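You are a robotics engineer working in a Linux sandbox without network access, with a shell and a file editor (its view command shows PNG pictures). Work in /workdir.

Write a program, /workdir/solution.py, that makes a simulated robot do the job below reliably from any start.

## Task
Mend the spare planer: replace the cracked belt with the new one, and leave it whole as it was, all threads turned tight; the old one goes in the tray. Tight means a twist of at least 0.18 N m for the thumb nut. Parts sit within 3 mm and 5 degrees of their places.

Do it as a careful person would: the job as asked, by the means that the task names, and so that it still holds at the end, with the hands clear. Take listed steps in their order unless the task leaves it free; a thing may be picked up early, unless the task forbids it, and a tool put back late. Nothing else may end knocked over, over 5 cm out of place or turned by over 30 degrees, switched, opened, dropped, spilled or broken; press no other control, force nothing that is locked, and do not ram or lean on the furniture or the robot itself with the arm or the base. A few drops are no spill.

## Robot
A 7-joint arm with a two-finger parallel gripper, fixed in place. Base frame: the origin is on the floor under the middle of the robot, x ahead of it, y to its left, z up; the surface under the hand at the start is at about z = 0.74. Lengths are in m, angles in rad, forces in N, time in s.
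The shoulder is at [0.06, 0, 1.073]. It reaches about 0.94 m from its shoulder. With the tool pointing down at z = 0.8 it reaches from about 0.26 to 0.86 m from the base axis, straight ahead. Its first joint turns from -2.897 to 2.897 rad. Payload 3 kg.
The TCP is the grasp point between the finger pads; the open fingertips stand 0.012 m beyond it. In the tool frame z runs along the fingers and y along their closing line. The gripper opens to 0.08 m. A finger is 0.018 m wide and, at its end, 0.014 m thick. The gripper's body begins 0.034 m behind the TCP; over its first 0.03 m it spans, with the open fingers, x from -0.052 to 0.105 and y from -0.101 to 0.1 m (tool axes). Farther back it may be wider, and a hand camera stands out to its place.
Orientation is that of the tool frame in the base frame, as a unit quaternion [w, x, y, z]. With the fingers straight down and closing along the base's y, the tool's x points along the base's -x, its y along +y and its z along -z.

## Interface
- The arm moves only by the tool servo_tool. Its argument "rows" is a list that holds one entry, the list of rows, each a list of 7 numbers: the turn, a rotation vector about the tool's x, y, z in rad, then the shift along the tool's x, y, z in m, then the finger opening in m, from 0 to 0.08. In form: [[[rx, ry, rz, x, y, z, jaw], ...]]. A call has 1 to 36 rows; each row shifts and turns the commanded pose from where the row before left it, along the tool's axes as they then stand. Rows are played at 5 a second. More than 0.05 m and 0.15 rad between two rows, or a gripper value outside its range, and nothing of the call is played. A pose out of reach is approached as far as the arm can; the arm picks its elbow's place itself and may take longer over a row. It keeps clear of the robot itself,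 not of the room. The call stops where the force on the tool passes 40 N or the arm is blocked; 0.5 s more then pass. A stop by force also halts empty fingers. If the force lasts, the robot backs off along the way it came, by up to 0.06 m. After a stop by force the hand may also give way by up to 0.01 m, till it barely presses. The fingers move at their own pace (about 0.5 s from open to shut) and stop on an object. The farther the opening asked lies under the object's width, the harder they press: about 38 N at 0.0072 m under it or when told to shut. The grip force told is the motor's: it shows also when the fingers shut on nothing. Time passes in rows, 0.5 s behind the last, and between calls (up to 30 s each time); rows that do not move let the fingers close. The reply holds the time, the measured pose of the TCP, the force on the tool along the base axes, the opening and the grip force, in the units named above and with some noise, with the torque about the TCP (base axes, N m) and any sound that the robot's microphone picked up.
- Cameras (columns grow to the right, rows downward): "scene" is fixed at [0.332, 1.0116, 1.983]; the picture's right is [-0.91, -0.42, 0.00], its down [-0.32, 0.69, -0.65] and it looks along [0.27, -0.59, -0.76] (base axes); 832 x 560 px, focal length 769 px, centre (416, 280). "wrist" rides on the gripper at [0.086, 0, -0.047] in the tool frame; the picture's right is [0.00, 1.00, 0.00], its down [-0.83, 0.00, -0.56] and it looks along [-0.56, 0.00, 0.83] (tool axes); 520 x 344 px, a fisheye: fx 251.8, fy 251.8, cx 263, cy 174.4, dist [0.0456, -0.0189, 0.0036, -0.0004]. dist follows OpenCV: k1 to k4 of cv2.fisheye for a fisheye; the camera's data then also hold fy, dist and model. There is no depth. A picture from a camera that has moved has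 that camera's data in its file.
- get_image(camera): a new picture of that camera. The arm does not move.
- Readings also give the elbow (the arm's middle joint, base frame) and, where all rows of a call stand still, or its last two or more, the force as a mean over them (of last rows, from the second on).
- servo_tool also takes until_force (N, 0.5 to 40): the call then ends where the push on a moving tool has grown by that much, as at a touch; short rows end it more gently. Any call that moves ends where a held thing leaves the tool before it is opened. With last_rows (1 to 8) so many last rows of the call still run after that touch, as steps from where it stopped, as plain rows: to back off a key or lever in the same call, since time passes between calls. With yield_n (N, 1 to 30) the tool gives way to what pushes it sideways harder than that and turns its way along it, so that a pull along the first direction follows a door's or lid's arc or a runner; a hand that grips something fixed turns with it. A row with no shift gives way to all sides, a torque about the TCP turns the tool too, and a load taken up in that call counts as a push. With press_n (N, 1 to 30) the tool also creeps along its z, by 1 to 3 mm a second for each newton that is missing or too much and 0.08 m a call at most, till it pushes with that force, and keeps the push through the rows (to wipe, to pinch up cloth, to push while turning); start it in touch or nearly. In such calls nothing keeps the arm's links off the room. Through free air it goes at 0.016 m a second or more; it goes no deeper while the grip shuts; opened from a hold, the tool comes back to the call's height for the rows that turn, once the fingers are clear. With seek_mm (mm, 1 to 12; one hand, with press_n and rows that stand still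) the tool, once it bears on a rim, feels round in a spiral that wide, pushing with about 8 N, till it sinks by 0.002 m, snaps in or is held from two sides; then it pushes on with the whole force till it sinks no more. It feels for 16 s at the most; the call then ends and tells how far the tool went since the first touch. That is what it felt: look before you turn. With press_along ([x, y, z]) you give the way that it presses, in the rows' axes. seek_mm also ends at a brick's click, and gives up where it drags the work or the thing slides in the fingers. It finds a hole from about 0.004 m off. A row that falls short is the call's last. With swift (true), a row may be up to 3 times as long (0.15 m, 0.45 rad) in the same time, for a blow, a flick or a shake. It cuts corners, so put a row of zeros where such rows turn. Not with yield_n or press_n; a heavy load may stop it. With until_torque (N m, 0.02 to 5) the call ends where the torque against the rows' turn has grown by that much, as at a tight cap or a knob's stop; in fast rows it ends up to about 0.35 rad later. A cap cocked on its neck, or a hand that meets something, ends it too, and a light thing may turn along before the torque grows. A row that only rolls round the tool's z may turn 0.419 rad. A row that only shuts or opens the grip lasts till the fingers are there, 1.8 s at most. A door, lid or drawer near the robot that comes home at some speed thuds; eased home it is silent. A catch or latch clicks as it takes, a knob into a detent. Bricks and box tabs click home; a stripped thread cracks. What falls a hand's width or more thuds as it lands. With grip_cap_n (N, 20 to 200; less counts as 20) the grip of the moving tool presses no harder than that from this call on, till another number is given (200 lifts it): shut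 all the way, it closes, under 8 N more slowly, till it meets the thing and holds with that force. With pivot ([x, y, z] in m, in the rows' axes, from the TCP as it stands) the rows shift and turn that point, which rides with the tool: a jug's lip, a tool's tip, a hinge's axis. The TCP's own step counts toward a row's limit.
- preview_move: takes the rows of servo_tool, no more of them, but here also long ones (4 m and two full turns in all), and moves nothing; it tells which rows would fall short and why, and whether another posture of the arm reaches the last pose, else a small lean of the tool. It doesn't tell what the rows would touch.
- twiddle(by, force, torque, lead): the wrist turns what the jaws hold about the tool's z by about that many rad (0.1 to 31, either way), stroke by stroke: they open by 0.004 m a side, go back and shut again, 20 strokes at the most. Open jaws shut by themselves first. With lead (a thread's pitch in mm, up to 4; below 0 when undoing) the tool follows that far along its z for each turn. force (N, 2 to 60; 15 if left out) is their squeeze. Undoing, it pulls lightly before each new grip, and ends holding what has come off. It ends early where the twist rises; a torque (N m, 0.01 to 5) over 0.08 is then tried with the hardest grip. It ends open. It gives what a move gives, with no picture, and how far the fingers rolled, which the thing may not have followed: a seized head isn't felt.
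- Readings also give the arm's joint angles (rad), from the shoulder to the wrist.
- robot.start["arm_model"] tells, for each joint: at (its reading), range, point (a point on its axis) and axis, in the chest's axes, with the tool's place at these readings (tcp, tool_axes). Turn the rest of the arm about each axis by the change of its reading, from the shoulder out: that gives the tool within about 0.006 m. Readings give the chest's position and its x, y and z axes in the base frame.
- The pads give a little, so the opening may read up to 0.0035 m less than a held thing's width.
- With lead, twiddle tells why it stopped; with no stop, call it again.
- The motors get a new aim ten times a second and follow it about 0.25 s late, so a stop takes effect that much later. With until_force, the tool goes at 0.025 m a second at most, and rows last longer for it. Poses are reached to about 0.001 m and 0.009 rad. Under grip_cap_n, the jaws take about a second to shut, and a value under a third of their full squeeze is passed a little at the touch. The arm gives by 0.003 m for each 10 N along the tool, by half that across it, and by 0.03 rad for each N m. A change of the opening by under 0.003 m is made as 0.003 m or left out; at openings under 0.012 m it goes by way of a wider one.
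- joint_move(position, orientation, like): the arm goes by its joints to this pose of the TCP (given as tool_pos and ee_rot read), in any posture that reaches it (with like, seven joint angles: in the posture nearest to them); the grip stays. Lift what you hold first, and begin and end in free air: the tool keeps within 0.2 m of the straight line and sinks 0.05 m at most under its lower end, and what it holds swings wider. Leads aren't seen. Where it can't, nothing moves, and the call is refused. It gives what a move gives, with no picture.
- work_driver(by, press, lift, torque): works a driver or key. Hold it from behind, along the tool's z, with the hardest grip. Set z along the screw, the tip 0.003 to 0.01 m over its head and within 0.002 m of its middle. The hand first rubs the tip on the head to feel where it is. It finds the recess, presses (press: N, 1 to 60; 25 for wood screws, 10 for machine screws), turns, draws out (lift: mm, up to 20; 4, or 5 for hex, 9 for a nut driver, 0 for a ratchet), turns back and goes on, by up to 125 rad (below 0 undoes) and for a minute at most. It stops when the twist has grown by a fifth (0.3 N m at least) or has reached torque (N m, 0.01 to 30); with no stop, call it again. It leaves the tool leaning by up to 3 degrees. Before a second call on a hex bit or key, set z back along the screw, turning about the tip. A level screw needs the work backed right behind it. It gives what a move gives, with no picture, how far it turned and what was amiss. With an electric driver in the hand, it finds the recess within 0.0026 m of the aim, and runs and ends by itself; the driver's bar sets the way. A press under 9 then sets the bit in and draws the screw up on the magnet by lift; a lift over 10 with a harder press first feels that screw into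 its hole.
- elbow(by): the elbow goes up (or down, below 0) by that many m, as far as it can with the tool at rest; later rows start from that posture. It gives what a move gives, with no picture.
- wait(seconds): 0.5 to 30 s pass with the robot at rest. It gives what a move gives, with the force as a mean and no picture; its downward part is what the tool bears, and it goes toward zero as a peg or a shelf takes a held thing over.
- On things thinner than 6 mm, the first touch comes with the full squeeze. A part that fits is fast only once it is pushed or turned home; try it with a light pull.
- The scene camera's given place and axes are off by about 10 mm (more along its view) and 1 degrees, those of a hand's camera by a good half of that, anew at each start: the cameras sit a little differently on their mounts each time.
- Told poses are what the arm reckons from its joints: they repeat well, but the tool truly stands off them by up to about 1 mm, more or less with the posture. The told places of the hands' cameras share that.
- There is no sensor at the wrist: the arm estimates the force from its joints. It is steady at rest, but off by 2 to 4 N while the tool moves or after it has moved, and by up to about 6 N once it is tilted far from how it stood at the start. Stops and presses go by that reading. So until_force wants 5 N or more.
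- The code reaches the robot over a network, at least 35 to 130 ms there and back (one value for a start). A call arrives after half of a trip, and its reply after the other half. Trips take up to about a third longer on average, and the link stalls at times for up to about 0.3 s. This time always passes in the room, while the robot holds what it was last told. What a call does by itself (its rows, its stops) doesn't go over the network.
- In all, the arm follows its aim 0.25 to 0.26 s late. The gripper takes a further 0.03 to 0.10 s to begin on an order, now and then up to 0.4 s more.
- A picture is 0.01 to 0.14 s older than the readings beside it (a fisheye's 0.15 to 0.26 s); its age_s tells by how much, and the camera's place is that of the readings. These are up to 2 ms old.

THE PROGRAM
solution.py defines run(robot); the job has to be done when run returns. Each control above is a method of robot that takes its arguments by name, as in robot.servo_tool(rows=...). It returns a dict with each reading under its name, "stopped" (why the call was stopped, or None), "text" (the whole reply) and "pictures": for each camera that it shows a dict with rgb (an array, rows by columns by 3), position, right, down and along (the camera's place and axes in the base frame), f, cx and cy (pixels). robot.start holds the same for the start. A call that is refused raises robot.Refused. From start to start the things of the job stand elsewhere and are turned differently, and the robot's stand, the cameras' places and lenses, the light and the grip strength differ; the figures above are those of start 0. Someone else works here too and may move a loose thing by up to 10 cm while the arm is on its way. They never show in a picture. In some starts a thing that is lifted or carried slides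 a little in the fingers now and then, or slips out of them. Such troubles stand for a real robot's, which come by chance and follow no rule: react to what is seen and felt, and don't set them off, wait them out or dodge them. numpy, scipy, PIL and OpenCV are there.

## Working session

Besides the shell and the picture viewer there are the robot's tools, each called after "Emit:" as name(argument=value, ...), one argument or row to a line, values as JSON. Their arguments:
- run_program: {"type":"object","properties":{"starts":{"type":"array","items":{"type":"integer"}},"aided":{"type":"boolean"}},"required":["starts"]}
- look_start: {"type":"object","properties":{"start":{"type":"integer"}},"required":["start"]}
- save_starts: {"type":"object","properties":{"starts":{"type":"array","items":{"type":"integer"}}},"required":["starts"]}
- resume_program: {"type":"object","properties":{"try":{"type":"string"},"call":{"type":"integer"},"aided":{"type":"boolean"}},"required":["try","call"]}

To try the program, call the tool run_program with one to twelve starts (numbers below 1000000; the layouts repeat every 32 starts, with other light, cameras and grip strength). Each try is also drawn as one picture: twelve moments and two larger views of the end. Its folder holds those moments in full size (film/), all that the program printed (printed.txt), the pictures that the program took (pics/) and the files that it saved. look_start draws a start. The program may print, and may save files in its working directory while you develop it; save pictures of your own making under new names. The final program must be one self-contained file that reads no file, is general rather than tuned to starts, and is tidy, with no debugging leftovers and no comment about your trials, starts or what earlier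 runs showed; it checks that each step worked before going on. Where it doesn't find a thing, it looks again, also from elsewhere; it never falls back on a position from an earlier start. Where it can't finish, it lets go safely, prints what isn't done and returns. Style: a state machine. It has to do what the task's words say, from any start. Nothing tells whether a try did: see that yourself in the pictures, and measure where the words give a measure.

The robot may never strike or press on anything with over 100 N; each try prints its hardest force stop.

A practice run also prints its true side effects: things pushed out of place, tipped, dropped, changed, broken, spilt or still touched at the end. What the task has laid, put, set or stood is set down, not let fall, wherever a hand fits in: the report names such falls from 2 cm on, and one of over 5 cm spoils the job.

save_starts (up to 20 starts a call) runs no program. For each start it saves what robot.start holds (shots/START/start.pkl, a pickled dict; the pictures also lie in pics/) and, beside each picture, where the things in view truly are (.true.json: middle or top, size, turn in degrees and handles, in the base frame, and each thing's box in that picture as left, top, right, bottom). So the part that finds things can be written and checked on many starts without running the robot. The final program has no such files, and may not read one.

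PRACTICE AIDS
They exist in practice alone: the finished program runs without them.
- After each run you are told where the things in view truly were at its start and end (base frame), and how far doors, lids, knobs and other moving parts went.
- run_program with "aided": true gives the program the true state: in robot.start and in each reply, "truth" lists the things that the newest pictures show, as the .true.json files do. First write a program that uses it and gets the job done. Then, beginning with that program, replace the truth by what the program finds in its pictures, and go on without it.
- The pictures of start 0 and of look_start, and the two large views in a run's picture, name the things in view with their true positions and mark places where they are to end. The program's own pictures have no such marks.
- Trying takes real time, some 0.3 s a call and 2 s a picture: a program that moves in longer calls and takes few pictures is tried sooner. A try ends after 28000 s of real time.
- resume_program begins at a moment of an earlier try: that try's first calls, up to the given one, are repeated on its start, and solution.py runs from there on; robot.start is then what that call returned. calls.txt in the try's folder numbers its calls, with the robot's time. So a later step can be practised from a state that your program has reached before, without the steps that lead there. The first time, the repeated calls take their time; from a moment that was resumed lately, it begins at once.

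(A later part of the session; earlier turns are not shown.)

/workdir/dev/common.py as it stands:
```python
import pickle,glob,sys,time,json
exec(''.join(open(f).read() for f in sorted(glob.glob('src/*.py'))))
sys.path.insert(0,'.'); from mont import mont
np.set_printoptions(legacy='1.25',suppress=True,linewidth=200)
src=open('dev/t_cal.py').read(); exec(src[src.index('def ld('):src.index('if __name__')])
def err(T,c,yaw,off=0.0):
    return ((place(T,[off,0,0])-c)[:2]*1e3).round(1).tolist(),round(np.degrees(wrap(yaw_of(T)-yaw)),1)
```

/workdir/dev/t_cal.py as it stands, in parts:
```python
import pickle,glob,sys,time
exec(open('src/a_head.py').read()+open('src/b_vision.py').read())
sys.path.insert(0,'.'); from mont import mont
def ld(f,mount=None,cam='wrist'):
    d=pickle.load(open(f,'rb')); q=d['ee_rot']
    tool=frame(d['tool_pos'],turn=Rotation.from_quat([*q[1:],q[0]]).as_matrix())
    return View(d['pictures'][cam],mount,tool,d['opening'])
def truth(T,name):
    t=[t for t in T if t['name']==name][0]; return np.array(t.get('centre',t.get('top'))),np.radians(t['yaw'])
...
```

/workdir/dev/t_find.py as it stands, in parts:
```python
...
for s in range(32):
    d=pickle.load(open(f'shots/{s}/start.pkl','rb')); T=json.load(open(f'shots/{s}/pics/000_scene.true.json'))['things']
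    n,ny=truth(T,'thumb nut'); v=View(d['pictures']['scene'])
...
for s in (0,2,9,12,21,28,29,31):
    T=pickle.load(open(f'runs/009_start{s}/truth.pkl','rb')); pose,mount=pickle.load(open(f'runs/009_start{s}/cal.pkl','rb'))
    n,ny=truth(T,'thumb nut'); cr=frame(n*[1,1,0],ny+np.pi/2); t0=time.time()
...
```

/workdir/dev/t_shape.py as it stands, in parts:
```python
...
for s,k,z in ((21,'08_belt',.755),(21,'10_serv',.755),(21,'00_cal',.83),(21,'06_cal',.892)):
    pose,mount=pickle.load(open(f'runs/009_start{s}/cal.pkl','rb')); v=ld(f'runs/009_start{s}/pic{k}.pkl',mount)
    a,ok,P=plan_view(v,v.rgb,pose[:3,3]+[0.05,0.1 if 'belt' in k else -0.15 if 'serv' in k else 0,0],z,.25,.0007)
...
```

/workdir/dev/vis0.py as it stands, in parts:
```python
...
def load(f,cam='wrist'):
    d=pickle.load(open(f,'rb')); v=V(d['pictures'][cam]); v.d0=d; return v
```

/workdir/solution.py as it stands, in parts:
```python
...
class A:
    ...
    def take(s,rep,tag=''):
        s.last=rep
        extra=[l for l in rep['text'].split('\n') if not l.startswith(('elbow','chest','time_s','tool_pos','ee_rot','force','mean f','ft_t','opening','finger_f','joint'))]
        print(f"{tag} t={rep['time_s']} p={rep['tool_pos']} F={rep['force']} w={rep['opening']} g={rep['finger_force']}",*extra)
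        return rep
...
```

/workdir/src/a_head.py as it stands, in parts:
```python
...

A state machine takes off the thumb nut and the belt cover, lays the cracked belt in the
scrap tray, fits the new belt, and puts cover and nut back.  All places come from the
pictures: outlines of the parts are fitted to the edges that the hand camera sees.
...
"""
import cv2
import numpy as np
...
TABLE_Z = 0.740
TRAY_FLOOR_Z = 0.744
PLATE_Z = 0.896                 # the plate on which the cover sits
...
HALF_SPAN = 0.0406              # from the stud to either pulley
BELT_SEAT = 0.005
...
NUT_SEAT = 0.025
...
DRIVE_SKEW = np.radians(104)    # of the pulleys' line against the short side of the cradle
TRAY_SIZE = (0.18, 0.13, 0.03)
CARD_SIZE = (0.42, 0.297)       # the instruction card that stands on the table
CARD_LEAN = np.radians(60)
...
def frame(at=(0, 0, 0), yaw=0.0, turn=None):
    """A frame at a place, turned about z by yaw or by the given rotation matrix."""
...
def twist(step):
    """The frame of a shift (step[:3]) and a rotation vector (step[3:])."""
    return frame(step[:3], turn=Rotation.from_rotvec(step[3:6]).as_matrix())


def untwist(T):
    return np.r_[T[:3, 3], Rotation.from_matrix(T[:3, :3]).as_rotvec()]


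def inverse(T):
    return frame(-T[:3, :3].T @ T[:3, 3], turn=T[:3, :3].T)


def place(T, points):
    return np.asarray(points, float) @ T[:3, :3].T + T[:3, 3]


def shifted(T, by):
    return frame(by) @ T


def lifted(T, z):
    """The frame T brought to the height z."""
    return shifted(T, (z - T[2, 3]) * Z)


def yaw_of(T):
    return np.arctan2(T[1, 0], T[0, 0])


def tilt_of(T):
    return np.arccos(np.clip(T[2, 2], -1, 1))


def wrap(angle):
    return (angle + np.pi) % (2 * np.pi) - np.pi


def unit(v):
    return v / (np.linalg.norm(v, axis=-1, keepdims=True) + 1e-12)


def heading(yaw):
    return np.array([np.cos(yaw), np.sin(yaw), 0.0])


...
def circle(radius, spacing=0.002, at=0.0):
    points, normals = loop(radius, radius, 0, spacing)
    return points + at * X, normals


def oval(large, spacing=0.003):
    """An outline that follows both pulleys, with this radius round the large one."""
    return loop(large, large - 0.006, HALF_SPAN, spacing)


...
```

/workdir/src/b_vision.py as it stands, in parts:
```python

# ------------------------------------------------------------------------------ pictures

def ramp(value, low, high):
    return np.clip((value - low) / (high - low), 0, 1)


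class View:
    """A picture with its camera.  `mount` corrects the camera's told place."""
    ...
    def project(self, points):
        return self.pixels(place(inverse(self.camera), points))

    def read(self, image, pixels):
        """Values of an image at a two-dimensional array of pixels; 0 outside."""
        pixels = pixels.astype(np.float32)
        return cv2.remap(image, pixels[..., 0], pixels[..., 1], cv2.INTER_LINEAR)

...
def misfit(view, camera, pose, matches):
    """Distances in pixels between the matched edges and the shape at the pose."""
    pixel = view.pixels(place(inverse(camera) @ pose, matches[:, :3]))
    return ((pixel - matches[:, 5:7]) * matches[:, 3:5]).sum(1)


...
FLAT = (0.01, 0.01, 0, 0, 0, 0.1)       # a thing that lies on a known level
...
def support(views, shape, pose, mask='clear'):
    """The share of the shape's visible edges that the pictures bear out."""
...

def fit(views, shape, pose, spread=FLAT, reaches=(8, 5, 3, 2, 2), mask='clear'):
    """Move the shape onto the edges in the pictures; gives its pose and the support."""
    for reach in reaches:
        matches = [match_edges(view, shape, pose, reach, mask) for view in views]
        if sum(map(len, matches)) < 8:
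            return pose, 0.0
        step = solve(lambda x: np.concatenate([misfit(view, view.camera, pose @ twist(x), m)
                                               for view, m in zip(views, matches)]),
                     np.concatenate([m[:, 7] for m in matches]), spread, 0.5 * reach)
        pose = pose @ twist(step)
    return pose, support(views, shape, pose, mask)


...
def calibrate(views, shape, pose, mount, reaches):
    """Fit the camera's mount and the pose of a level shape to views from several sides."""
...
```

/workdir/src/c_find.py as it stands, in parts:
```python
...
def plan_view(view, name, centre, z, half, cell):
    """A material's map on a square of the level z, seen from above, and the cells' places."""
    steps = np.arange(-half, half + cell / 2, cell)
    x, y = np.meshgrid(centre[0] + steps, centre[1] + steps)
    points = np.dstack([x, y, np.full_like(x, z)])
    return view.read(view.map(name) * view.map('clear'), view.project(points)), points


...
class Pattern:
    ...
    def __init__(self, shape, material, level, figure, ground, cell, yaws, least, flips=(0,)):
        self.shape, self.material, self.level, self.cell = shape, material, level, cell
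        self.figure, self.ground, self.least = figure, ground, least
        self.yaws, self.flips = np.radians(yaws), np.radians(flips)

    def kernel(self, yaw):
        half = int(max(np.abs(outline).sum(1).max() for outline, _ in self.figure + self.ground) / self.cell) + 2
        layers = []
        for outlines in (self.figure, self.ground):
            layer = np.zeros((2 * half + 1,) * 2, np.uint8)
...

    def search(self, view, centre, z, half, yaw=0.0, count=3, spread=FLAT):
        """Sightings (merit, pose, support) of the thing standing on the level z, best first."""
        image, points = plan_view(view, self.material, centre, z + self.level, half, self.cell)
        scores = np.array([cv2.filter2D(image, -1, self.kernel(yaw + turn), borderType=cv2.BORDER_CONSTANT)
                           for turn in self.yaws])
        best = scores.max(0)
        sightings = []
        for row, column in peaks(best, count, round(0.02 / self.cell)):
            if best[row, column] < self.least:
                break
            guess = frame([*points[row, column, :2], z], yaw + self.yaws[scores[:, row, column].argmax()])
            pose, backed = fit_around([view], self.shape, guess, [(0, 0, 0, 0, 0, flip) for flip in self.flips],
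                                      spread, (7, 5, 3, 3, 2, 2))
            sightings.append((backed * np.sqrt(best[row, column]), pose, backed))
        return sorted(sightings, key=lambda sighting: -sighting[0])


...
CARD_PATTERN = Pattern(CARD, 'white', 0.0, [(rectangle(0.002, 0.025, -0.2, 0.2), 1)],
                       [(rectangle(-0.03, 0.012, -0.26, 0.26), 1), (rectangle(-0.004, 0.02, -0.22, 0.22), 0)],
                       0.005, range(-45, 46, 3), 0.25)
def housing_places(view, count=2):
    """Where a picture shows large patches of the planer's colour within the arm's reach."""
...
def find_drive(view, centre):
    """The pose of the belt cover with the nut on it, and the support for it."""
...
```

View /workdir/v/a.png

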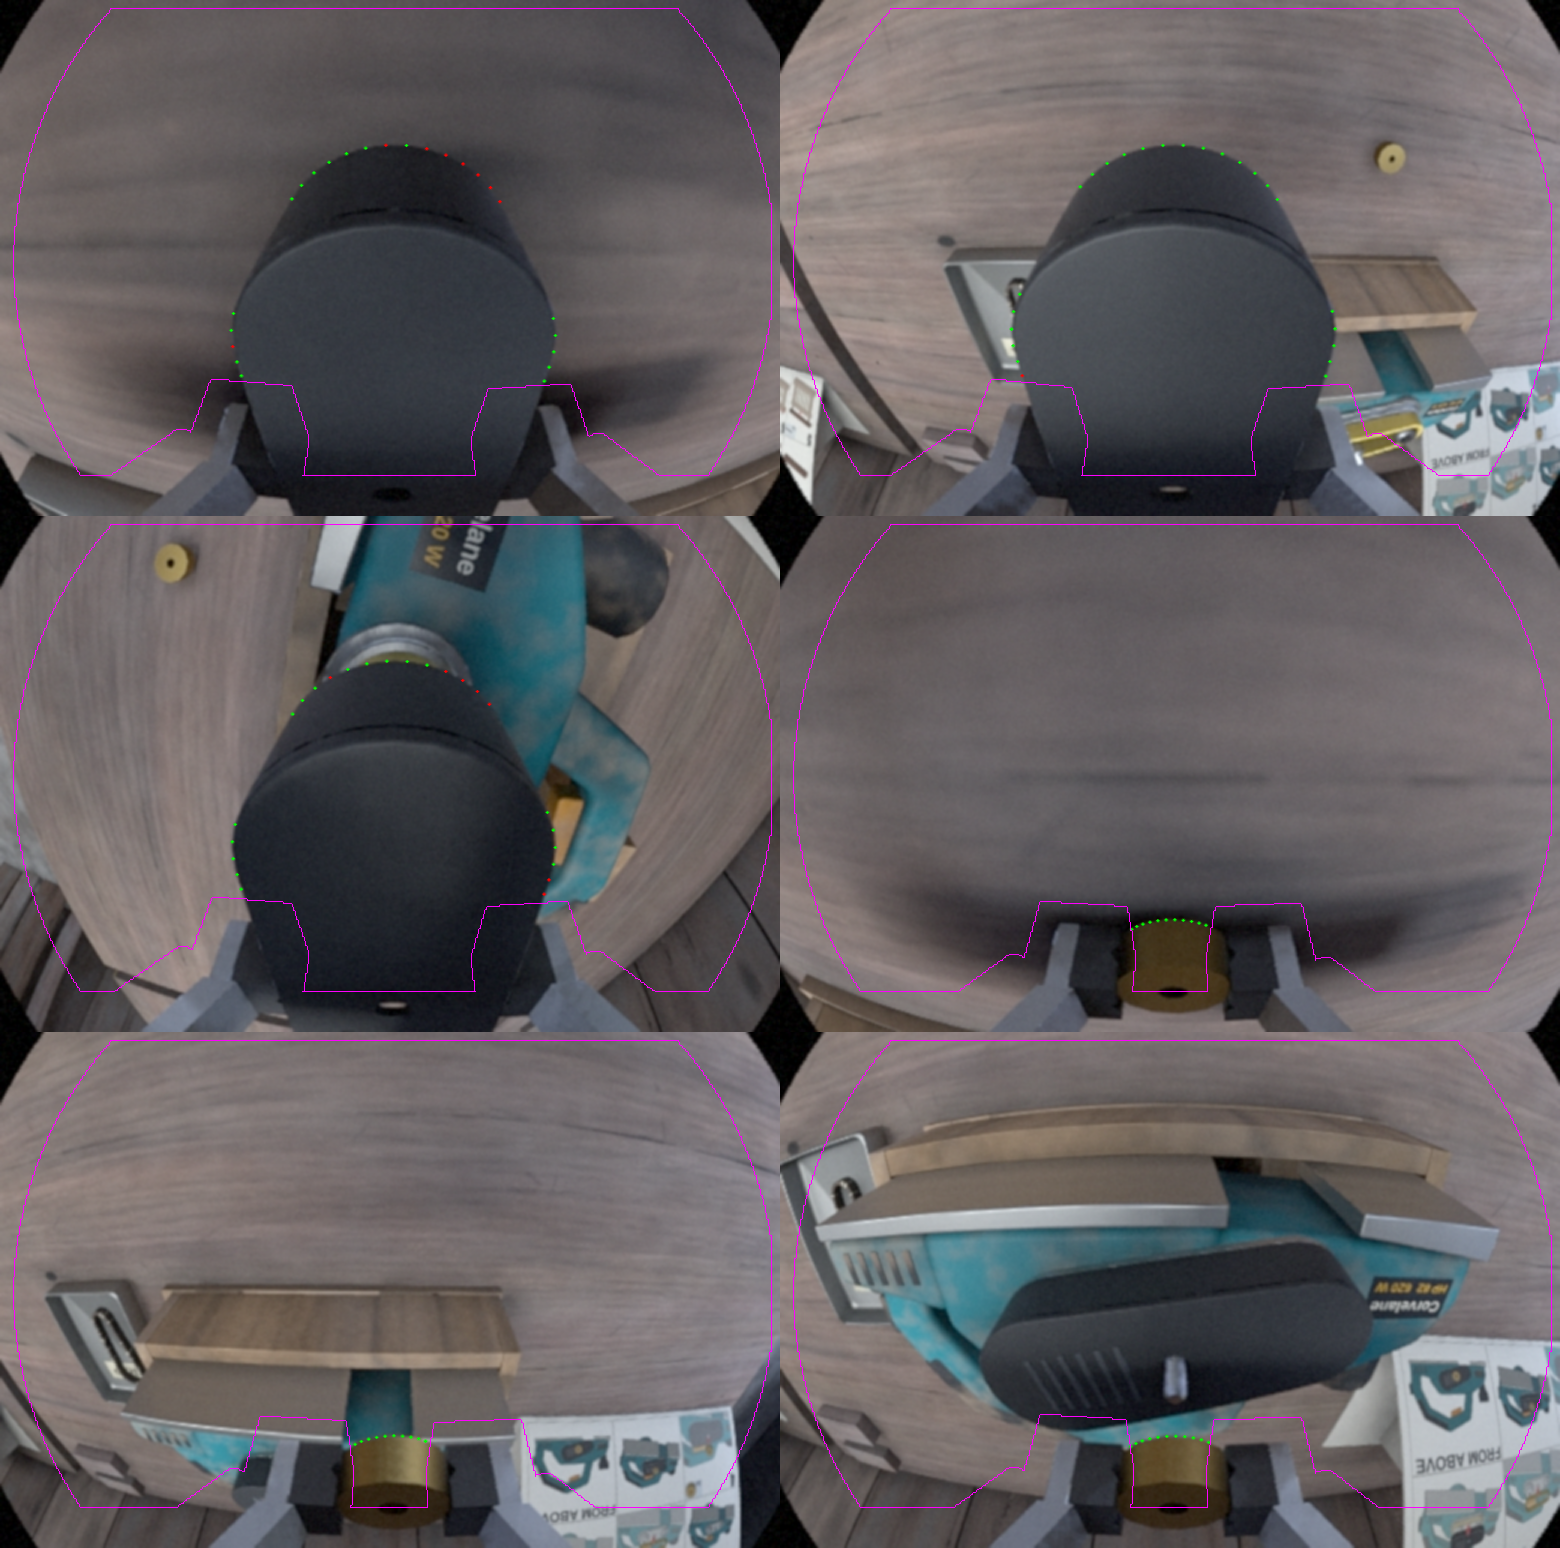

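```bash
cd /workdir; cat > dev/t_lay.py <<'EOF'
exec(open('dev/common.py').read())
for s in range(32):
    T=json.load(open(f'shots/{s}/pics/000_scene.true.json'))['things']
    n,ny=truth(T,'thumb nut'); _,cy=truth(T,'belt cover'); cr=frame(n*[1,1,0],cy+np.pi-DRIVE_SKEW)
    try: b,by=truth(T,'belt')
    except: print(s,'no belt'); continue
    d=b[:2]-[.06,0]; az=np.arctan2(d[1],d[0]); q=place(inverse(cr),b)
    t,_=truth(T,'service scrap')
    print(s,'r %.3f'%np.hypot(*d),'yaw-az %4.0f'%np.degrees(wrap(by+np.pi-az)),'XY',(q[:2]*1e3).round(),'yawc %4.0f'%np.degrees(wrap(by+np.pi-yaw_of(cr))),'tray r %.3f'%np.hypot(t[0]-.06,t[1]),(place(inverse(cr),t)[:2]*1e3).round(),'stud r %.3f az %.0f cr %.0f'%(np.hypot(n[0]-.06,n[1]),np.degrees(np.arctan2(n[1],n[0]-.06)),np.degrees(yaw_of(cr))))
EOF
python3 dev/t_lay.py
```

```text
0 r 0.728 yaw-az  -66 XY [ 12. 304.] yawc  -38 tray r 0.708 [  25. -293.] stud r 0.634 az 3 cr -0
1 r 0.784 yaw-az  -14 XY [ 54. 235.] yawc    6 tray r 0.754 [  25. -293.] stud r 0.684 az 3 cr -0
2 r 0.867 yaw-az   23 XY [101. 255.] yawc   45 tray r 0.757 [  25. -293.] stud r 0.704 az 51 cr 45
3 r 0.786 yaw-az  149 XY [ 84. 241.] yawc  162 tray r 0.794 [  25. -293.] stud r 0.686 az -6 cr -0
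4 r 0.768 yaw-az  -24 XY [  7. 197.] yawc  -15 tray r 0.858 [  24. -293.] stud r 0.755 az 39 cr 45
5 r 0.731 yaw-az   47 XY [  0. 232.] yawc   63 tray r 0.792 [  25. -293.] stud r 0.701 az 43 cr 45
6 r 0.750 yaw-az  -71 XY [-12. 222.] yawc  -55 tray r 0.819 [  25. -293.] stud r 0.733 az -1 cr -0
7 r 0.732 yaw-az  144 XY [-26. 340.] yawc  170 tray r 0.773 [  25. -293.] stud r 0.683 az -1 cr -0
8 r 0.760 yaw-az  -90 XY [ 77. 287.] yawc  -69 tray r 0.727 [  25. -293.] stud r 0.633 az -2 cr -0
9 r 0.745 yaw-az  -88 XY [-46. 299.] yawc  -69 tray r 0.852 [  25. -292.] stud r 0.753 az -50 cr -45
10 r 0.779 yaw-az  120 XY [ 70. 215.] yawc  135 tray r 0.773 [  25. -293.] stud r 0.683 az -1 cr -0
11 r 0.695 yaw-az  -16 XY [-33. 314.] yawc    5 tray r 0.794 [  25. -293.] stud r 0.686 az -6 cr -0
12 r 0.531 yaw-az  141 XY [-109.  203.] yawc  150 tray r 0.775 [  25. -293.] stud r 0.644 az -10 cr -0
13 r 0.624 yaw-az -150 XY [-84. 292.] yawc -134 tray r 0.818 [  25. -293.] stud r 0.693 az -10 cr -0
14 r 0.782 yaw-az  -75 XY [ 50. 290.] yawc  -55 tray r 0.773 [  25. -293.] stud r 0.683 az -1 cr -0
15 r 0.751 yaw-az -179 XY [-64. 393.] yawc -144 tray r 0.754 [  25. -293.] stud r 0.684 az 3 cr -0
16 r 0.773 yaw-az  -46 XY [-45. 369.] yawc  -19 tray r 0.819 [  25. -293.] stud r 0.733 az -1 cr -0
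17 r 0.766 yaw-az  104 XY [125. 224.] yawc  112 tray r 0.775 [  25. -293.] stud r 0.644 az -10 cr -0
18 r 0.565 yaw-az -117 XY [-139.  118.] yawc -101 tray r 0.754 [  25. -293.] stud r 0.684 az 3 cr -0
19 r 0.811 yaw-az   83 XY [ 24. 265.] yawc  112 tray r 0.726 [  25. -293.] stud r 0.696 az 11 cr -0
20 r 0.761 yaw-az  134 XY [-17. 224.] yawc  154 tray r 0.801 [  25. -293.] stud r 0.734 az 3 cr -0
21 r 0.691 yaw-az   33 XY [-54. 302.] yawc   57 tray r 0.773 [  25. -293.] stud r 0.683 az -1 cr -0
22 r 0.804 yaw-az  -83 XY [  5. 287.] yawc  -60 tray r 0.801 [  25. -293.] stud r 0.734 az 3 cr -0
23 r 0.800 yaw-az    8 XY [ 22. 395.] yawc   36 tray r 0.773 [  25. -293.] stud r 0.683 az -1 cr -0
24 r 0.741 yaw-az  155 XY [  3. 256.] yawc  173 tray r 0.792 [  25. -293.] stud r 0.701 az 43 cr 45
25 r 0.662 yaw-az   72 XY [  7. 238.] yawc   87 tray r 0.750 [  25. -293.] stud r 0.637 az -6 cr -0
26 r 0.799 yaw-az -100 XY [ 77. 209.] yawc  -87 tray r 0.792 [  25. -293.] stud r 0.701 az 43 cr 45
27 r 0.743 yaw-az  103 XY [-18. 219.] yawc  126 tray r 0.757 [  25. -292.] stud r 0.705 az 51 cr 45
28 r 0.726 yaw-az   26 XY [-11. 196.] yawc   32 tray r 0.862 [  25. -293.] stud r 0.742 az -9 cr -0
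29 r 0.661 yaw-az   54 XY [-106.  176.] yawc   72 tray r 0.801 [  25. -293.] stud r 0.734 az 3 cr -0
30 r 0.752 yaw-az   63 XY [ 56. 256.] yawc   74 tray r 0.818 [  25. -293.] stud r 0.693 az -10 cr -0
31 r 0.880 yaw-az   12 XY [ 69. 324.] yawc   43 tray r 0.726 [  25. -293.] stud r 0.696 az 11 cr -0
```

```bash
cd /workdir; python3 - <<'EOF'
import re
p='src/c_find.py'; s=open(p).read()
s=s.replace('''        self.yaws, self.flips = np.radians(yaws), np.radians(flips)

    def kernel(self, yaw):
        half = int(max(np.abs(outline).sum(1).max() for outline, _ in self.figure + self.ground) / self.cell) + 2
''','''        self.yaws, self.flips = np.radians(yaws), np.radians(flips)
        self.size = max(np.linalg.norm(outline, axis=1).max() for outline, _ in figure + ground)

    def kernel(self, yaw):
        half = int(self.size / self.cell) + 2
''')
s=s.replace('''    def search(self, view, centre, z, half, yaw=0.0, count=3, spread=FLAT):
        """Sightings (merit, pose, support) of the thing standing on the level z, best first."""
        image, points = plan_view(view, self.material, centre, z + self.level, half, self.cell)
''','''    def search(self, view, centre, z, radius, yaw=0.0, count=3, spread=FLAT):
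        """Sightings (merit, pose, support) of the thing standing on the level z, best first."""
        image, points = plan_view(view, self.material, centre, z + self.level, radius + self.size, self.cell)
''')
s=s.replace('''        best = scores.max(0)
''','''        best = scores.max(0) * (np.linalg.norm(points[..., :2] - centre[:2], axis=2) < radius)
''')
open(p,'w').write(s)
p='src/b_vision.py'; s=open(p).read()
s=s.replace('''def fit(views, shape, pose, spread=FLAT, reaches=(8, 5, 3, 2, 2), mask='clear'):
    """Move the shape onto the edges in the pictures; gives its pose and the support."""
    for reach in reaches:
''','''def fit(views, shape, pose, spread=FLAT, reaches=(8, 5, 3, 2, 2), mask='clear', about=None):
    """Move the shape onto the edges in the pictures; gives its pose and the support.

    The spread counts along the shape's own axes, or along those of the frame `about`.
    """
    def moved(step):
        return pose @ twist(step) if about is None else about @ twist(step) @ inverse(about) @ pose

    for reach in reaches:
''')
s=s.replace('''misfit(view, view.camera, pose @ twist(x), m)
                                               for view, m in zip(views, matches)]),
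                     np.concatenate([m[:, 7] for m in matches]), spread, 0.5 * reach)
        pose = pose @ twist(step)
''','''misfit(view, view.camera, moved(x), m)
                                               for view, m in zip(views, matches)]),
                     np.concatenate([m[:, 7] for m in matches]), spread, 0.5 * reach)
        pose = moved(step)
''')
open(p,'w').write(s)
EOF
cat > dev/t_card.py <<'EOF'
exec(open('dev/common.py').read())
out=[]
def f(c,cr): return [(round(b,2),((inverse(cr)@p)[:2,3]*100).round().astype(int).tolist(),round(np.degrees(yaw_of(inverse(cr)@p)))) for a,p,b in c[:1]]
for s in range(32):
    d=pickle.load(open(f'shots/{s}/start.pkl','rb')); T=json.load(open(f'shots/{s}/pics/000_scene.true.json'))['things']
    n,_=truth(T,'thumb nut'); _,cy=truth(T,'belt cover'); cr=frame(n*[1,1,0],cy+np.pi-DRIVE_SKEW); v=View(d['pictures']['scene'])
    c=CARD_PATTERN.search(v,place(cr,[.19,.34,0]),TABLE_Z,0.17,yaw_of(cr),count=6)
    o=f"{s}:{f(c,cr)}"
    if s in (0,2,9,12,21,28,29,31):
        pose,mount=pickle.load(open(f'runs/009_start{s}/cal.pkl','rb'))
        for k in ('08_belt','09_belt','00_cal','06_cal'):
            v=ld(f'runs/009_start{s}/pic{k}.pkl',mount); o+=f" {k} {f(CARD_PATTERN.search(v,place(cr,[.19,.34,0]),TABLE_Z,0.17,yaw_of(cr),count=6),cr)}"
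    print(o.replace(', ',','))
EOF
time python3 dev/t_card.py
```

```text
0:[(0.5,[14,42],-6)] 08_belt [(0.92,[16,42],-5)] 09_belt [(0.82,[16,41],-5)] 00_cal [(0.71,[16,42],-4)] 06_cal [(1.0,[16,42],-6)]
1:[(0.9,[24,37],1)]
2:[(0.81,[18,28],-1)] 08_belt [(0.89,[20,28],0)] 09_belt [(0.96,[20,28],0)] 00_cal [(0.66,[20,28],0)] 06_cal [(0.84,[20,28],0)]
3:[(0.55,[19,37],4)]
4:[(0.78,[24,36],-1)]
5:[(0.68,[20,28],-14)]
6:[(0.2,[28,47],11)]
7:[(0.66,[18,30],-2)]
8:[(0.95,[21,41],-16)]
9:[(0.47,[18,43],-7)] 08_belt [(0.98,[18,40],-7)] 09_belt [(1.0,[18,40],-7)] 00_cal [(0.87,[17,41],-7)] 06_cal [(1.0,[17,41],-7)]
10:[(0.48,[21,38],5)]
11:[(0.79,[19,27],11)]
12:[(0.43,[18,30],-10)] 08_belt [(1.0,[21,31],-12)] 09_belt [(0.96,[21,31],-12)] 00_cal [(0.72,[20,32],-12)] 06_cal [(0.93,[20,32],-12)]
13:[(0.81,[17,29],6)]
14:[(0.93,[20,26],7)]
15:[(0.57,[18,38],-16)]
16:[(0.5,[20,36],-3)]
17:[(0.52,[27,39],0)]
18:[(0.65,[25,34],6)]
19:[(0.71,[24,36],5)]
20:[(0.59,[20,30],5)]
21:[(0.68,[23,29],9)] 08_belt [(0.82,[20,26],7)] 09_belt [(0.86,[20,26],7)] 00_cal [(0.71,[20,27],7)] 06_cal [(0.77,[20,26],7)]
22:[(0.5,[23,41],-4)]
23:[(0.93,[17,38],5)]
24:[(0.61,[20,35],16)]
25:[(0.55,[16,39],4)]
26:[(0.57,[21,32],9)]
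27:[(0.73,[13,33],0)]
28:[(0.54,[24,27],-5)] 08_belt [(1.0,[23,31],-6)] 09_belt [(1.0,[23,31],-6)] 00_cal [(0.55,[23,31],-6)] 06_cal [(0.77,[23,32],-6)]
29:[(0.24,[26,47],1)] 08_belt [(0.98,[15,40],-5)] 09_belt [(1.0,[15,40],-5)] 00_cal [(0.75,[14,40],-4)] 06_cal [(0.2,[26,48],-41)]
30:[(0.24,[23,39],2)]
31:[(0.83,[15,36],-1)] 08_belt [(0.84,[18,34],-2)] 09_belt [(0.9,[18,34],-2)] 00_cal [(0.7,[18,34],-2)] 06_cal [(1.0,[18,34],-2)]
real	0m6.411s
user	0m6.482s
sys	0m0.104s
```

```bash
cd /workdir; cat > src/d_arm.py <<'EOF'


# ------------------------------------------------------------------------------ the arm

SHOULDER = np.array([0.06, 0.0, 1.073])
FULL_STRETCH = 0.708                        # from the shoulder to the wrist
MIDDLE_ROLL = np.radians(45)                # of the tool's yaw against the arm's azimuth
ROLL_PLAY = np.radians(150)
DOWN = frame(turn=np.diag([-1.0, 1.0, -1.0]))


class Trouble(Exception):
    """A step did not work out."""


class Slipped(Trouble):
    """The held part has left the fingers."""


def azimuth(point):
    return np.arctan2(point[1] - SHOULDER[1], point[0] - SHOULDER[0])


def pointing(at, yaw, lean=(0, 0)):
    """The tool with its fingers down, its camera behind the heading `yaw`, then leant about x and y."""
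    return twist(np.r_[at, lean, 0]) @ frame(yaw=yaw) @ DOWN


def posture(tool):
    """The arguments of `pointing` in one row, with the yaw counted as the wrist has to roll."""
    lean = unit(np.cross(-Z, tool[:3, 2])) * tilt_of(tool @ DOWN)
    yaw = yaw_of(twist(np.r_[0, 0, 0, -lean]) @ tool @ DOWN)
    middle = azimuth(tool[:3, 3]) + MIDDLE_ROLL
    return np.r_[tool[:3, 3], middle + wrap(yaw - middle), lean[:2]]


def between(start, goal, pace, turn):
    """Tool frames after the start up to the goal, at most `pace` and `turn` apart."""
    a, b = posture(start), posture(goal)
    count = int(max(np.linalg.norm(b[:3] - a[:3]) / pace, np.linalg.norm(b[3:] - a[3:]) / turn)) + 1
    return [pointing(p[:3], p[3], p[4:]) for p in np.linspace(a, b, count + 1)[1:]]


def wrist_of(tool):
    along = tool[:3, 2]
    flange = tool[:3, 3] - 0.207 * along
    out = flange - SHOULDER
    return flange - 0.088 * unit(out - along * (out @ along))


def stretch(tool):
    return np.linalg.norm(wrist_of(tool) - SHOULDER)


def reachable(tool):
    roll = posture(tool)[3] - azimuth(tool[:3, 3])
    return stretch(tool) < FULL_STRETCH and abs(roll - MIDDLE_ROLL) < ROLL_PLAY


def drawn_in(tool):
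    """The tool frame, drawn toward the robot as far as the arm's length asks."""
    while stretch(tool) > FULL_STRETCH + 0.003:
        tool = shifted(tool, -0.003 * heading(azimuth(tool[:3, 3])))
    return tool


PALM = np.array([(x, y, -0.034) for x in np.linspace(-0.052, 0.105, 9) for y in np.linspace(-0.1, 0.1, 11)]
                + [(x, y, -0.1) for x in np.linspace(-0.052, 0.105, 5) for y in np.linspace(-0.1, 0.1, 7)])


def body_points(tool):
    """Points on the underside of the gripper's body and of the wrist."""
    return np.vstack([place(tool, PALM), wrist_of(tool) - 0.06 * Z + circle(0.06, 0.04)[0]])


def finger_points(tool, opening):
    return place(tool, [(x, side * (opening / 2 + y), z) for x in (-0.009, 0.009) for side in (-1, 1)
                        for y, z in ((0, 0.012), (0.014, 0.012), (0.018, -0.005), (0.032, -0.022))])


class Arm:
    """Moves the tool and keeps the latest readings; `aim` is the pose that the motors are told."""

    def __init__(self, robot):
        self.robot = robot
        self.read(robot.start)
        self.aim = self.pose
        self.jaw = min(self.opening, 0.08)
        self.mount = np.eye(4)
        self.least_opening = None       # under this, what was held is gone

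    def read(self, reply):
        """Take in a reply; gives the reason for which the call was stopped, if any."""
        w, x, y, z = reply['ee_rot']
        self.pose = frame(reply['tool_pos'], turn=Rotation.from_quat([x, y, z, w]).as_matrix())
        self.opening = reply['opening']
        return reply['stopped'] or ''

    def settle(self, reply):
        """Take in the reply to a move and bring the aim in line with it."""
        stop = self.read(reply)
        gap = untwist(inverse(self.aim) @ self.pose)
        for part, jitter in ((gap[:3], 0.0008), (gap[3:], 0.009)):
            part *= 1.0 if stop else 0.3 + 0.7 * ramp(np.linalg.norm(part), jitter, 2.5 * jitter)
        self.aim = self.aim @ twist(gap)
        if self.least_opening is not None and self.opening < self.least_opening:
            self.least_opening = None
            raise Slipped('the part has slipped out of the fingers')
        return stop

    def rows(self, way):
        steps = [untwist(inverse(a) @ b) for a, b in zip([self.aim] + way, way)]
        return [[*map(float, step[3:]), *map(float, step[:3]), self.jaw] for step in steps]

    def follow(self, way, **options):
        """Go through closely spaced tool frames; gives the reason for a stop on the way."""
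        for first in range(0, len(way), 36):
            part = way[first:first + 36]
            reply = self.robot.servo_tool(rows=[self.rows(part)], **options)
            self.aim = part[-1]
            stop = self.settle(reply)
            if stop:
                return stop
        return ''

    def move(self, goal, pace=0.02, **options):
        return self.follow(between(self.aim, goal, pace, 0.12), **options)

    def rise(self, by, pace=0.01):
        if self.move(drawn_in(shifted(self.aim, by * Z)), pace):
            raise Trouble('the hand was held back as it rose')

    def feel_down(self, goal, force, pace=0.004):
        """Go to the goal or to a touch before it; gives the height that is left."""
        self.move(goal, pace, until_force=force)
        return self.pose[2, 3] - goal[2, 3]

    def feel_round(self, radius_mm):
        """Bear on what lies under the hand and feel in a spiral for the place where it sinks."""
        self.follow([self.aim] * 5, press_n=6, seek_mm=radius_mm)
        self.aim = self.pose

    def grip(self, opening):
        self.jaw, self.least_opening = opening, None
        self.follow([self.aim])

    def twiddle(self, **options):
        reply = self.robot.twiddle(**options)
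        stop = self.read(reply)
        self.aim, self.jaw = self.pose, self.opening
        return stop, reply['fingers rolled']

    def can_reach(self, goal):
        rows = self.rows(between(self.aim, goal, 0.2, 0.8))
        return 'would fall short' not in self.robot.preview_move(rows=[rows])['text']

    def look(self):
        """A picture of the hand camera, taken at rest."""
        self.settle(self.robot.wait(seconds=0.5))
        picture = self.robot.get_image(camera='wrist')['pictures']['wrist']
        return View(picture, self.mount, self.pose, self.opening)


# ------------------------------------------------------------------------------ the room

class Block:
    """An obstacle on the table: a rectangle in a frame, its top, and how steeply its front rises."""

    def __init__(self, pose, x0, x1, y0, y1, top, slope=1e3):
        self.seen_from, self.top, self.slope = inverse(pose), top, slope
        self.low, self.high = np.array([x0, y0]), np.array([x1, y1])

    def height(self, points, margin):
        flat = place(self.seen_from, points)[:, :2]
        inside = ((flat > self.low - margin) & (flat < self.high + margin)).all(1)
        front = TABLE_Z + self.slope * (flat[:, 0] - self.low[0] + margin)
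        return np.where(inside, np.minimum(self.top, front), TABLE_Z)


def ground(blocks, points, margin=0.0):
    """The height of whatever stands within the margin of each point."""
    return np.max([np.full(len(points), TABLE_Z)] + [block.height(points, margin) for block in blocks], axis=0)


def headroom(blocks, points, margin):
    return (points[:, 2] - ground(blocks, points, margin)).min()


def way_over(blocks, start, goal, opening, load):
    """Tool frames that lead from start to goal well over the blocks, with the load's points in the hand."""
    way = [start] + between(start, goal, 0.02, 0.1)
    heights = np.array([tool[2, 3] for tool in way])
    room = [headroom(blocks, np.vstack([body_points(tool), finger_points(tool, opening), place(tool, load)]), 0.03)
            for tool in way]
    heights = np.maximum(heights, heights - room + 0.02)
    apart = np.abs(np.subtract.outer(np.arange(len(way)), np.arange(len(way))))
    heights = (heights - 0.025 * np.maximum(apart - 1, 0)).max(1)
    heights = np.minimum(np.maximum.accumulate(heights), np.maximum.accumulate(heights[::-1])[::-1])
    corners = [start] + [drawn_in(lifted(tool, z)) for tool, z in zip(way, heights)] + [goal]
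    return [tool for a, b in zip(corners, corners[1:]) if not np.allclose(a, b, atol=1e-5)
            for tool in between(a, b, 0.035, 0.13)]
EOF
```

```text
(no output)
```

```bash
cd /workdir; cat > src/e_parts.py <<'EOF'


# ------------------------------------------------------------------------------ the parts

def resting(tool, points, level):
    """The tool frame, raised or lowered until the lowest of the points lies at the level."""
    return shifted(tool, (level - points[:, 2].min()) * Z)


class Hold:
    """A way to take a part: the tool's frame on the part as it comes, and the part's in the shut hand."""

    def __init__(self, cost, at, yaw, tips, opening, pitch=0.0, roll=0.0):
        self.cost = cost + (pitch != 0 or roll != 0) + 3 * abs(pitch) + 6 * abs(roll)
        tool = pointing(at, yaw) @ twist([0, 0, 0, 0, pitch, 0]) @ twist([0, 0, 0, roll, 0, 0])
        self.tool = resting(tool, finger_points(tool, opening), tips)
        self.grip = inverse(self.tool @ twist([0, 0, 0, -roll, 0, 0]))


def holds_at(cost, at, yaw, tips, opening, rolls=(0,)):
    """Holds at one spot of a part, upright or leaning, with the fingertips `tips` over its underside."""
    return [Hold(cost, at, yaw, tips, opening, np.radians(pitch), np.radians(roll))
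            for pitch in (0, -9, 9, -17, 17, -25, 25, -32, 32) for roll in rolls]


PINCH_AT = 0.018        # along the belt: the inner finger fits between the stud's boss and the small pulley


def belt_holds(opening):
    """Pinches of the belt's wall, which leave the belt round; the cheapest fit on the pulleys."""
    holds = []
    taper = np.arcsin(0.003 / HALF_SPAN)
    for side in (-1, 1):
        for flip in (0, np.pi):
            for x in (PINCH_AT, 0.03, 0.0, -0.018, -0.034):
                at = [x, side * (0.0161 - x * np.tan(taper)), 0]
                cost = (x != PINCH_AT) + 0.05 * flip
                holds += holds_at(cost, at, flip - side * taper, 0.0025, opening, (0, -9, 9))
            for angle in np.radians([135, 165]) * side:
                holds += holds_at(2.5, 0.018 * heading(angle) - HALF_SPAN * X, angle + flip + np.pi / 2, 0.0025, opening)
    return holds


class Part:
    """A loose part: how it looks, how it is held, and where it is known to be.

    `seat` is its height over the plate when fitted, `opening` that of the hand that comes
    for it, `width` the range of the opening that holds it, and `credible` the least support
    for a sighting.
    """

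    def __init__(self, name, pattern, outline, height, seat, opening, width, holds, credible):
        self.name, self.pattern, self.shape = name, pattern, pattern.shape
        self.points = np.vstack([outline, outline + height * Z])
        self.seat, self.opening, self.width, self.holds, self.credible = seat, opening, width, holds, credible
        self.pose = None        # where it was last seen to lie
        self.lost = False       # it may have left that place
        self.fitted = False     # it sits on the drive
        self.grip = None        # its frame in the tool's, while it is held

    def block(self):
        low, high = self.points.min(0), self.points.max(0)
        return Block(self.pose, low[0], high[0], low[1], high[1], self.pose[2, 3] + high[2])


def belt(name, pattern, credible):
    return Part(name, pattern, oval(0.0206, 0.008)[0], 0.012, BELT_SEAT, 0.014, (0.0007, 0.009),
                belt_holds(0.014), credible)


def cover():
    holds = [hold for flip in (0, np.pi) for cost, x in ((0, -0.003), (0.6, 0.025), (0.6, -0.03))
             for hold in holds_at(cost, x * X, flip, 0.0045, 0.07)]
    return Part('belt cover', COVER_PATTERN, oval(0.0265, 0.01)[0], 0.025, 0.0, 0.07, (0.04, 0.055), holds, 0.45)


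def nut():
    holds = [hold for yaw in np.radians(range(0, 360, 30)) for hold in holds_at(0, 0 * X, yaw, 0.003, 0.045)]
    return Part('thumb nut', NUT_PATTERN, circle(0.0128, 0.008)[0], 0.015, NUT_SEAT, 0.045, (0.02, 0.028), holds, 0.35)


def apart(a, b):
    """How far two frames lie from each other: distance and angle."""
    step = untwist(inverse(a) @ b)
    return np.linalg.norm(step[:3]), np.linalg.norm(step[3:])
EOF
cat > src/f_job.py <<'EOF'


# ------------------------------------------------------------------------------ the work at the bench

HOVER = 0.06            # the hand looks from this far over a hold

# Views of the drive: the tool's yaw against the pulleys' line, and its place over the cover's top.
CALIBRATION_VIEWS = [(-90, 0, 0.03, 0.17), (-180, -0.01, 0, 0.13), (-180, -0.02, 0, 0.05), (-90, 0.06, 0, 0.07),
                     (-90, -0.06, -0.02, 0.07), (0, 0.02, 0, 0.05), (0, 0, 0.02, 0.14), (75, 0, 0.02, 0.07)]
CHECK_VIEWS = [(-180, -0.02, 0, 0.06), (-90, 0, 0, 0.06), (0, 0.02, 0, 0.06)]

# Places in the cradle's frame (x away from the robot, y to its left) that the camera searches from.
LOOKOUTS = [(-0.03, 0.3), (-0.17, 0.0), (0.0, -0.3), (0.04, 0.0), (-0.2, 0.3), (-0.2, -0.3), (0.1, 0.22), (0.0, 0.5)]


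class Bench:
    """What the robot knows of the work place, and its skills there."""

    def __init__(self, robot):
        self.robot, self.arm = robot, Arm(robot)
        self.nut, self.cover = nut(), cover()
        self.old_belt = belt('cracked belt', OLD_BELT_PATTERN, 0.25)
        self.new_belt = belt('new belt', NEW_BELT_PATTERN, 0.4)
        self.parts = (self.nut, self.cover, self.old_belt, self.new_belt)
        self.nut.fitted = self.cover.fitted = self.old_belt.fitted = True
        self.held = None
        self.drive = self.tray = self.card = self.table_view = None

    # -- the room

    @property
    def cradle(self):
        return lifted(self.drive, TABLE_Z) @ frame(yaw=-DRIVE_SKEW)

    def seat(self, part):
        return shifted(self.drive, part.seat * Z)

    def fixtures(self):
        if self.drive is None:
            return []
        blocks = [Block(self.cradle, -0.057, 0.155, -0.184, 0.151, 0.755),      # board
                  Block(self.cradle, -0.055, 0.015, -0.18, 0.145, 0.825),       # walls
                  Block(self.cradle, 0.1, 0.15, -0.075, -0.025, 0.86),          # rest of the handle
                  Block(self.cradle, -0.04, 0.138, -0.165, 0.129, PLATE_Z),     # planer
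                  Block(self.drive, -0.068, 0.062, -0.027, 0.027, PLATE_Z + NUT_SEAT),
                  Block(self.drive, -0.013, 0.013, -0.013, 0.013, PLATE_Z + 0.04)]
        if self.tray is not None:
            length, width, height = TRAY_SIZE
            blocks.append(Block(self.tray, -length / 2, length / 2, -width / 2, width / 2, TABLE_Z + height))
        if self.card is not None:
            width, height = CARD_SIZE
            blocks.append(Block(self.card, 0, height, -width / 2, width / 2,
                                TABLE_Z + height * np.sin(CARD_LEAN), np.tan(CARD_LEAN)))
        return blocks

    def blocks(self):
        return self.fixtures() + [part.block() for part in self.parts
                                  if part.pose is not None and not (part.fitted or part.lost or part is self.held)]

    # -- moving

    def travel(self, goal):
        """Bring the hand to the goal over everything that stands in the way."""
        load = np.zeros((1, 3)) if self.held is None else place(self.held.grip, self.held.points)
        distance, angle = apart(self.arm.aim, goal)
        if distance < 0.015 and angle < 0.1:
            stop = self.arm.move(goal, 0.005)
        else:
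            stop = self.arm.follow(way_over(self.blocks(), self.arm.aim, goal, self.arm.jaw, load))
        if stop:
            raise Trouble('the arm was stopped on its way: ' + stop)

    def choose(self, options, opening, centre):
        """The best of the options (cost, tool frame, anything) that the arm reaches with the hand clear.

        The fingers may go down into whatever lies under the centre.
        """
        blocks = self.blocks()
        beside = [block for block in blocks if block.height(centre[None], 0.0)[0] == TABLE_Z]
        rated = []
        for cost, tool, detail in sorted(options, key=lambda option: option[0]):
            if len(rated) > 3 and cost > min(rated)[0]:
                break
            if not reachable(tool):
                continue
            for margin, crowding in ((0.025, 0.0), (0.015, 0.3), (0.006, 1.3)):
                if (headroom(blocks, body_points(tool), margin) > 0.006
                        and headroom(beside, finger_points(tool, opening), margin / 2) > -0.001):
                    strain = 0.8 * ramp(stretch(tool), FULL_STRETCH - 0.02, FULL_STRETCH)
                    turn = 0.03 * apart(self.arm.aim, tool)[1]
                    rated.append((cost + crowding + strain + turn, len(rated), tool, detail))
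                    break
        for _, _, tool, detail in sorted(rated)[:6]:
            if self.arm.can_reach(tool):
                return tool, detail
        raise Trouble('there is no way for the hand to get there')

    # -- looking

    def look_at(self, point, height, turn=0.0):
        """A view of a point from about this height over it."""
        yaw = azimuth(point) + turn
        tool = drawn_in(pointing(point + height * Z - 0.2 * height * heading(yaw), yaw))
        room = headroom(self.blocks(), np.vstack([body_points(tool), finger_points(tool, self.arm.jaw)]), 0.03)
        self.travel(drawn_in(shifted(tool, max(0.0, 0.02 - room) * Z)))
        return self.arm.look()

    def views_of_drive(self, stations):
        views = []
        for yaw, x, y, z in stations:
            self.travel(drawn_in(self.drive @ pointing([x, y, NUT_SEAT + z], np.radians(yaw))))
            views.append(self.arm.look())
        return views

    def find_planer(self):
        """Find the closed drive, beginning where the scene camera shows the planer's colour."""
        places = [point for _, point in housing_places(View(self.robot.start['pictures']['scene']))]
        places += [SHOULDER + 0.7 * heading(angle) for angle in np.radians([0, 30, -30, 60, -60, 90, -90])]
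        for point in places:
            point = np.r_[point[:2], PLATE_Z]
            for _ in range(2):
                pose, backed = find_drive(self.look_at(point, 0.23), point)
                if backed < 0.45:
                    break
                if np.linalg.norm(pose[:2, 3] - point[:2]) < 0.04 and backed > 0.55:
                    self.drive = lifted(pose, PLATE_Z)
                    return
                point = np.r_[pose[:2, 3], PLATE_Z]
        raise Trouble('the planer is not to be seen')

    def calibrate_camera(self):
        """Learn how the hand camera sits on its mount from views round the closed drive."""
        views = self.views_of_drive(CALIBRATION_VIEWS)
        drive, mount = calibrate(views, CLOSED_DRIVE, self.drive, self.arm.mount, (24, 20, 16, 12, 8, 5, 3, 2, 2))
        if np.median([support([view], CLOSED_DRIVE, drive) for view in views]) < 0.5:
            raise Trouble('the views of the drive do not agree')
        self.drive, self.arm.mount = drive, mount

    def find_card(self, view):
        sightings = CARD_PATTERN.search(view, place(self.cradle, [0.19, 0.34, 0]), TABLE_Z, 0.2,
                                        yaw_of(self.cradle), count=6)
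        if sightings and sightings[0][2] > 0.5:
            self.card = sightings[0][1]

    def find_tray(self):
        spots = [(0.0, -0.3), (-0.12, -0.35), (0.1, -0.4), (-0.03, 0.3)]
        points = [place(self.cradle, [*spot, 0]) for spot in spots]
        for point in points if self.tray is None else [self.tray[:3, 3]] + points:
            view = self.look_at(point, 0.25)
            sightings = TRAY_PATTERN.search(view, point, TABLE_Z, 0.2, yaw_of(self.cradle))
            if sightings and sightings[0][2] > 0.35:
                self.tray = sightings[0][1]
                return
        raise Trouble('the tray is not to be seen')

    def review_drive(self, views):
        """Bring the drive's pose up to date."""
        shape = OPEN_DRIVE if not self.cover.fitted else CLOSED_DRIVE if self.nut.fitted else COVER
        pose, backed = fit(views, shape, self.drive)
        if backed < 0.35:
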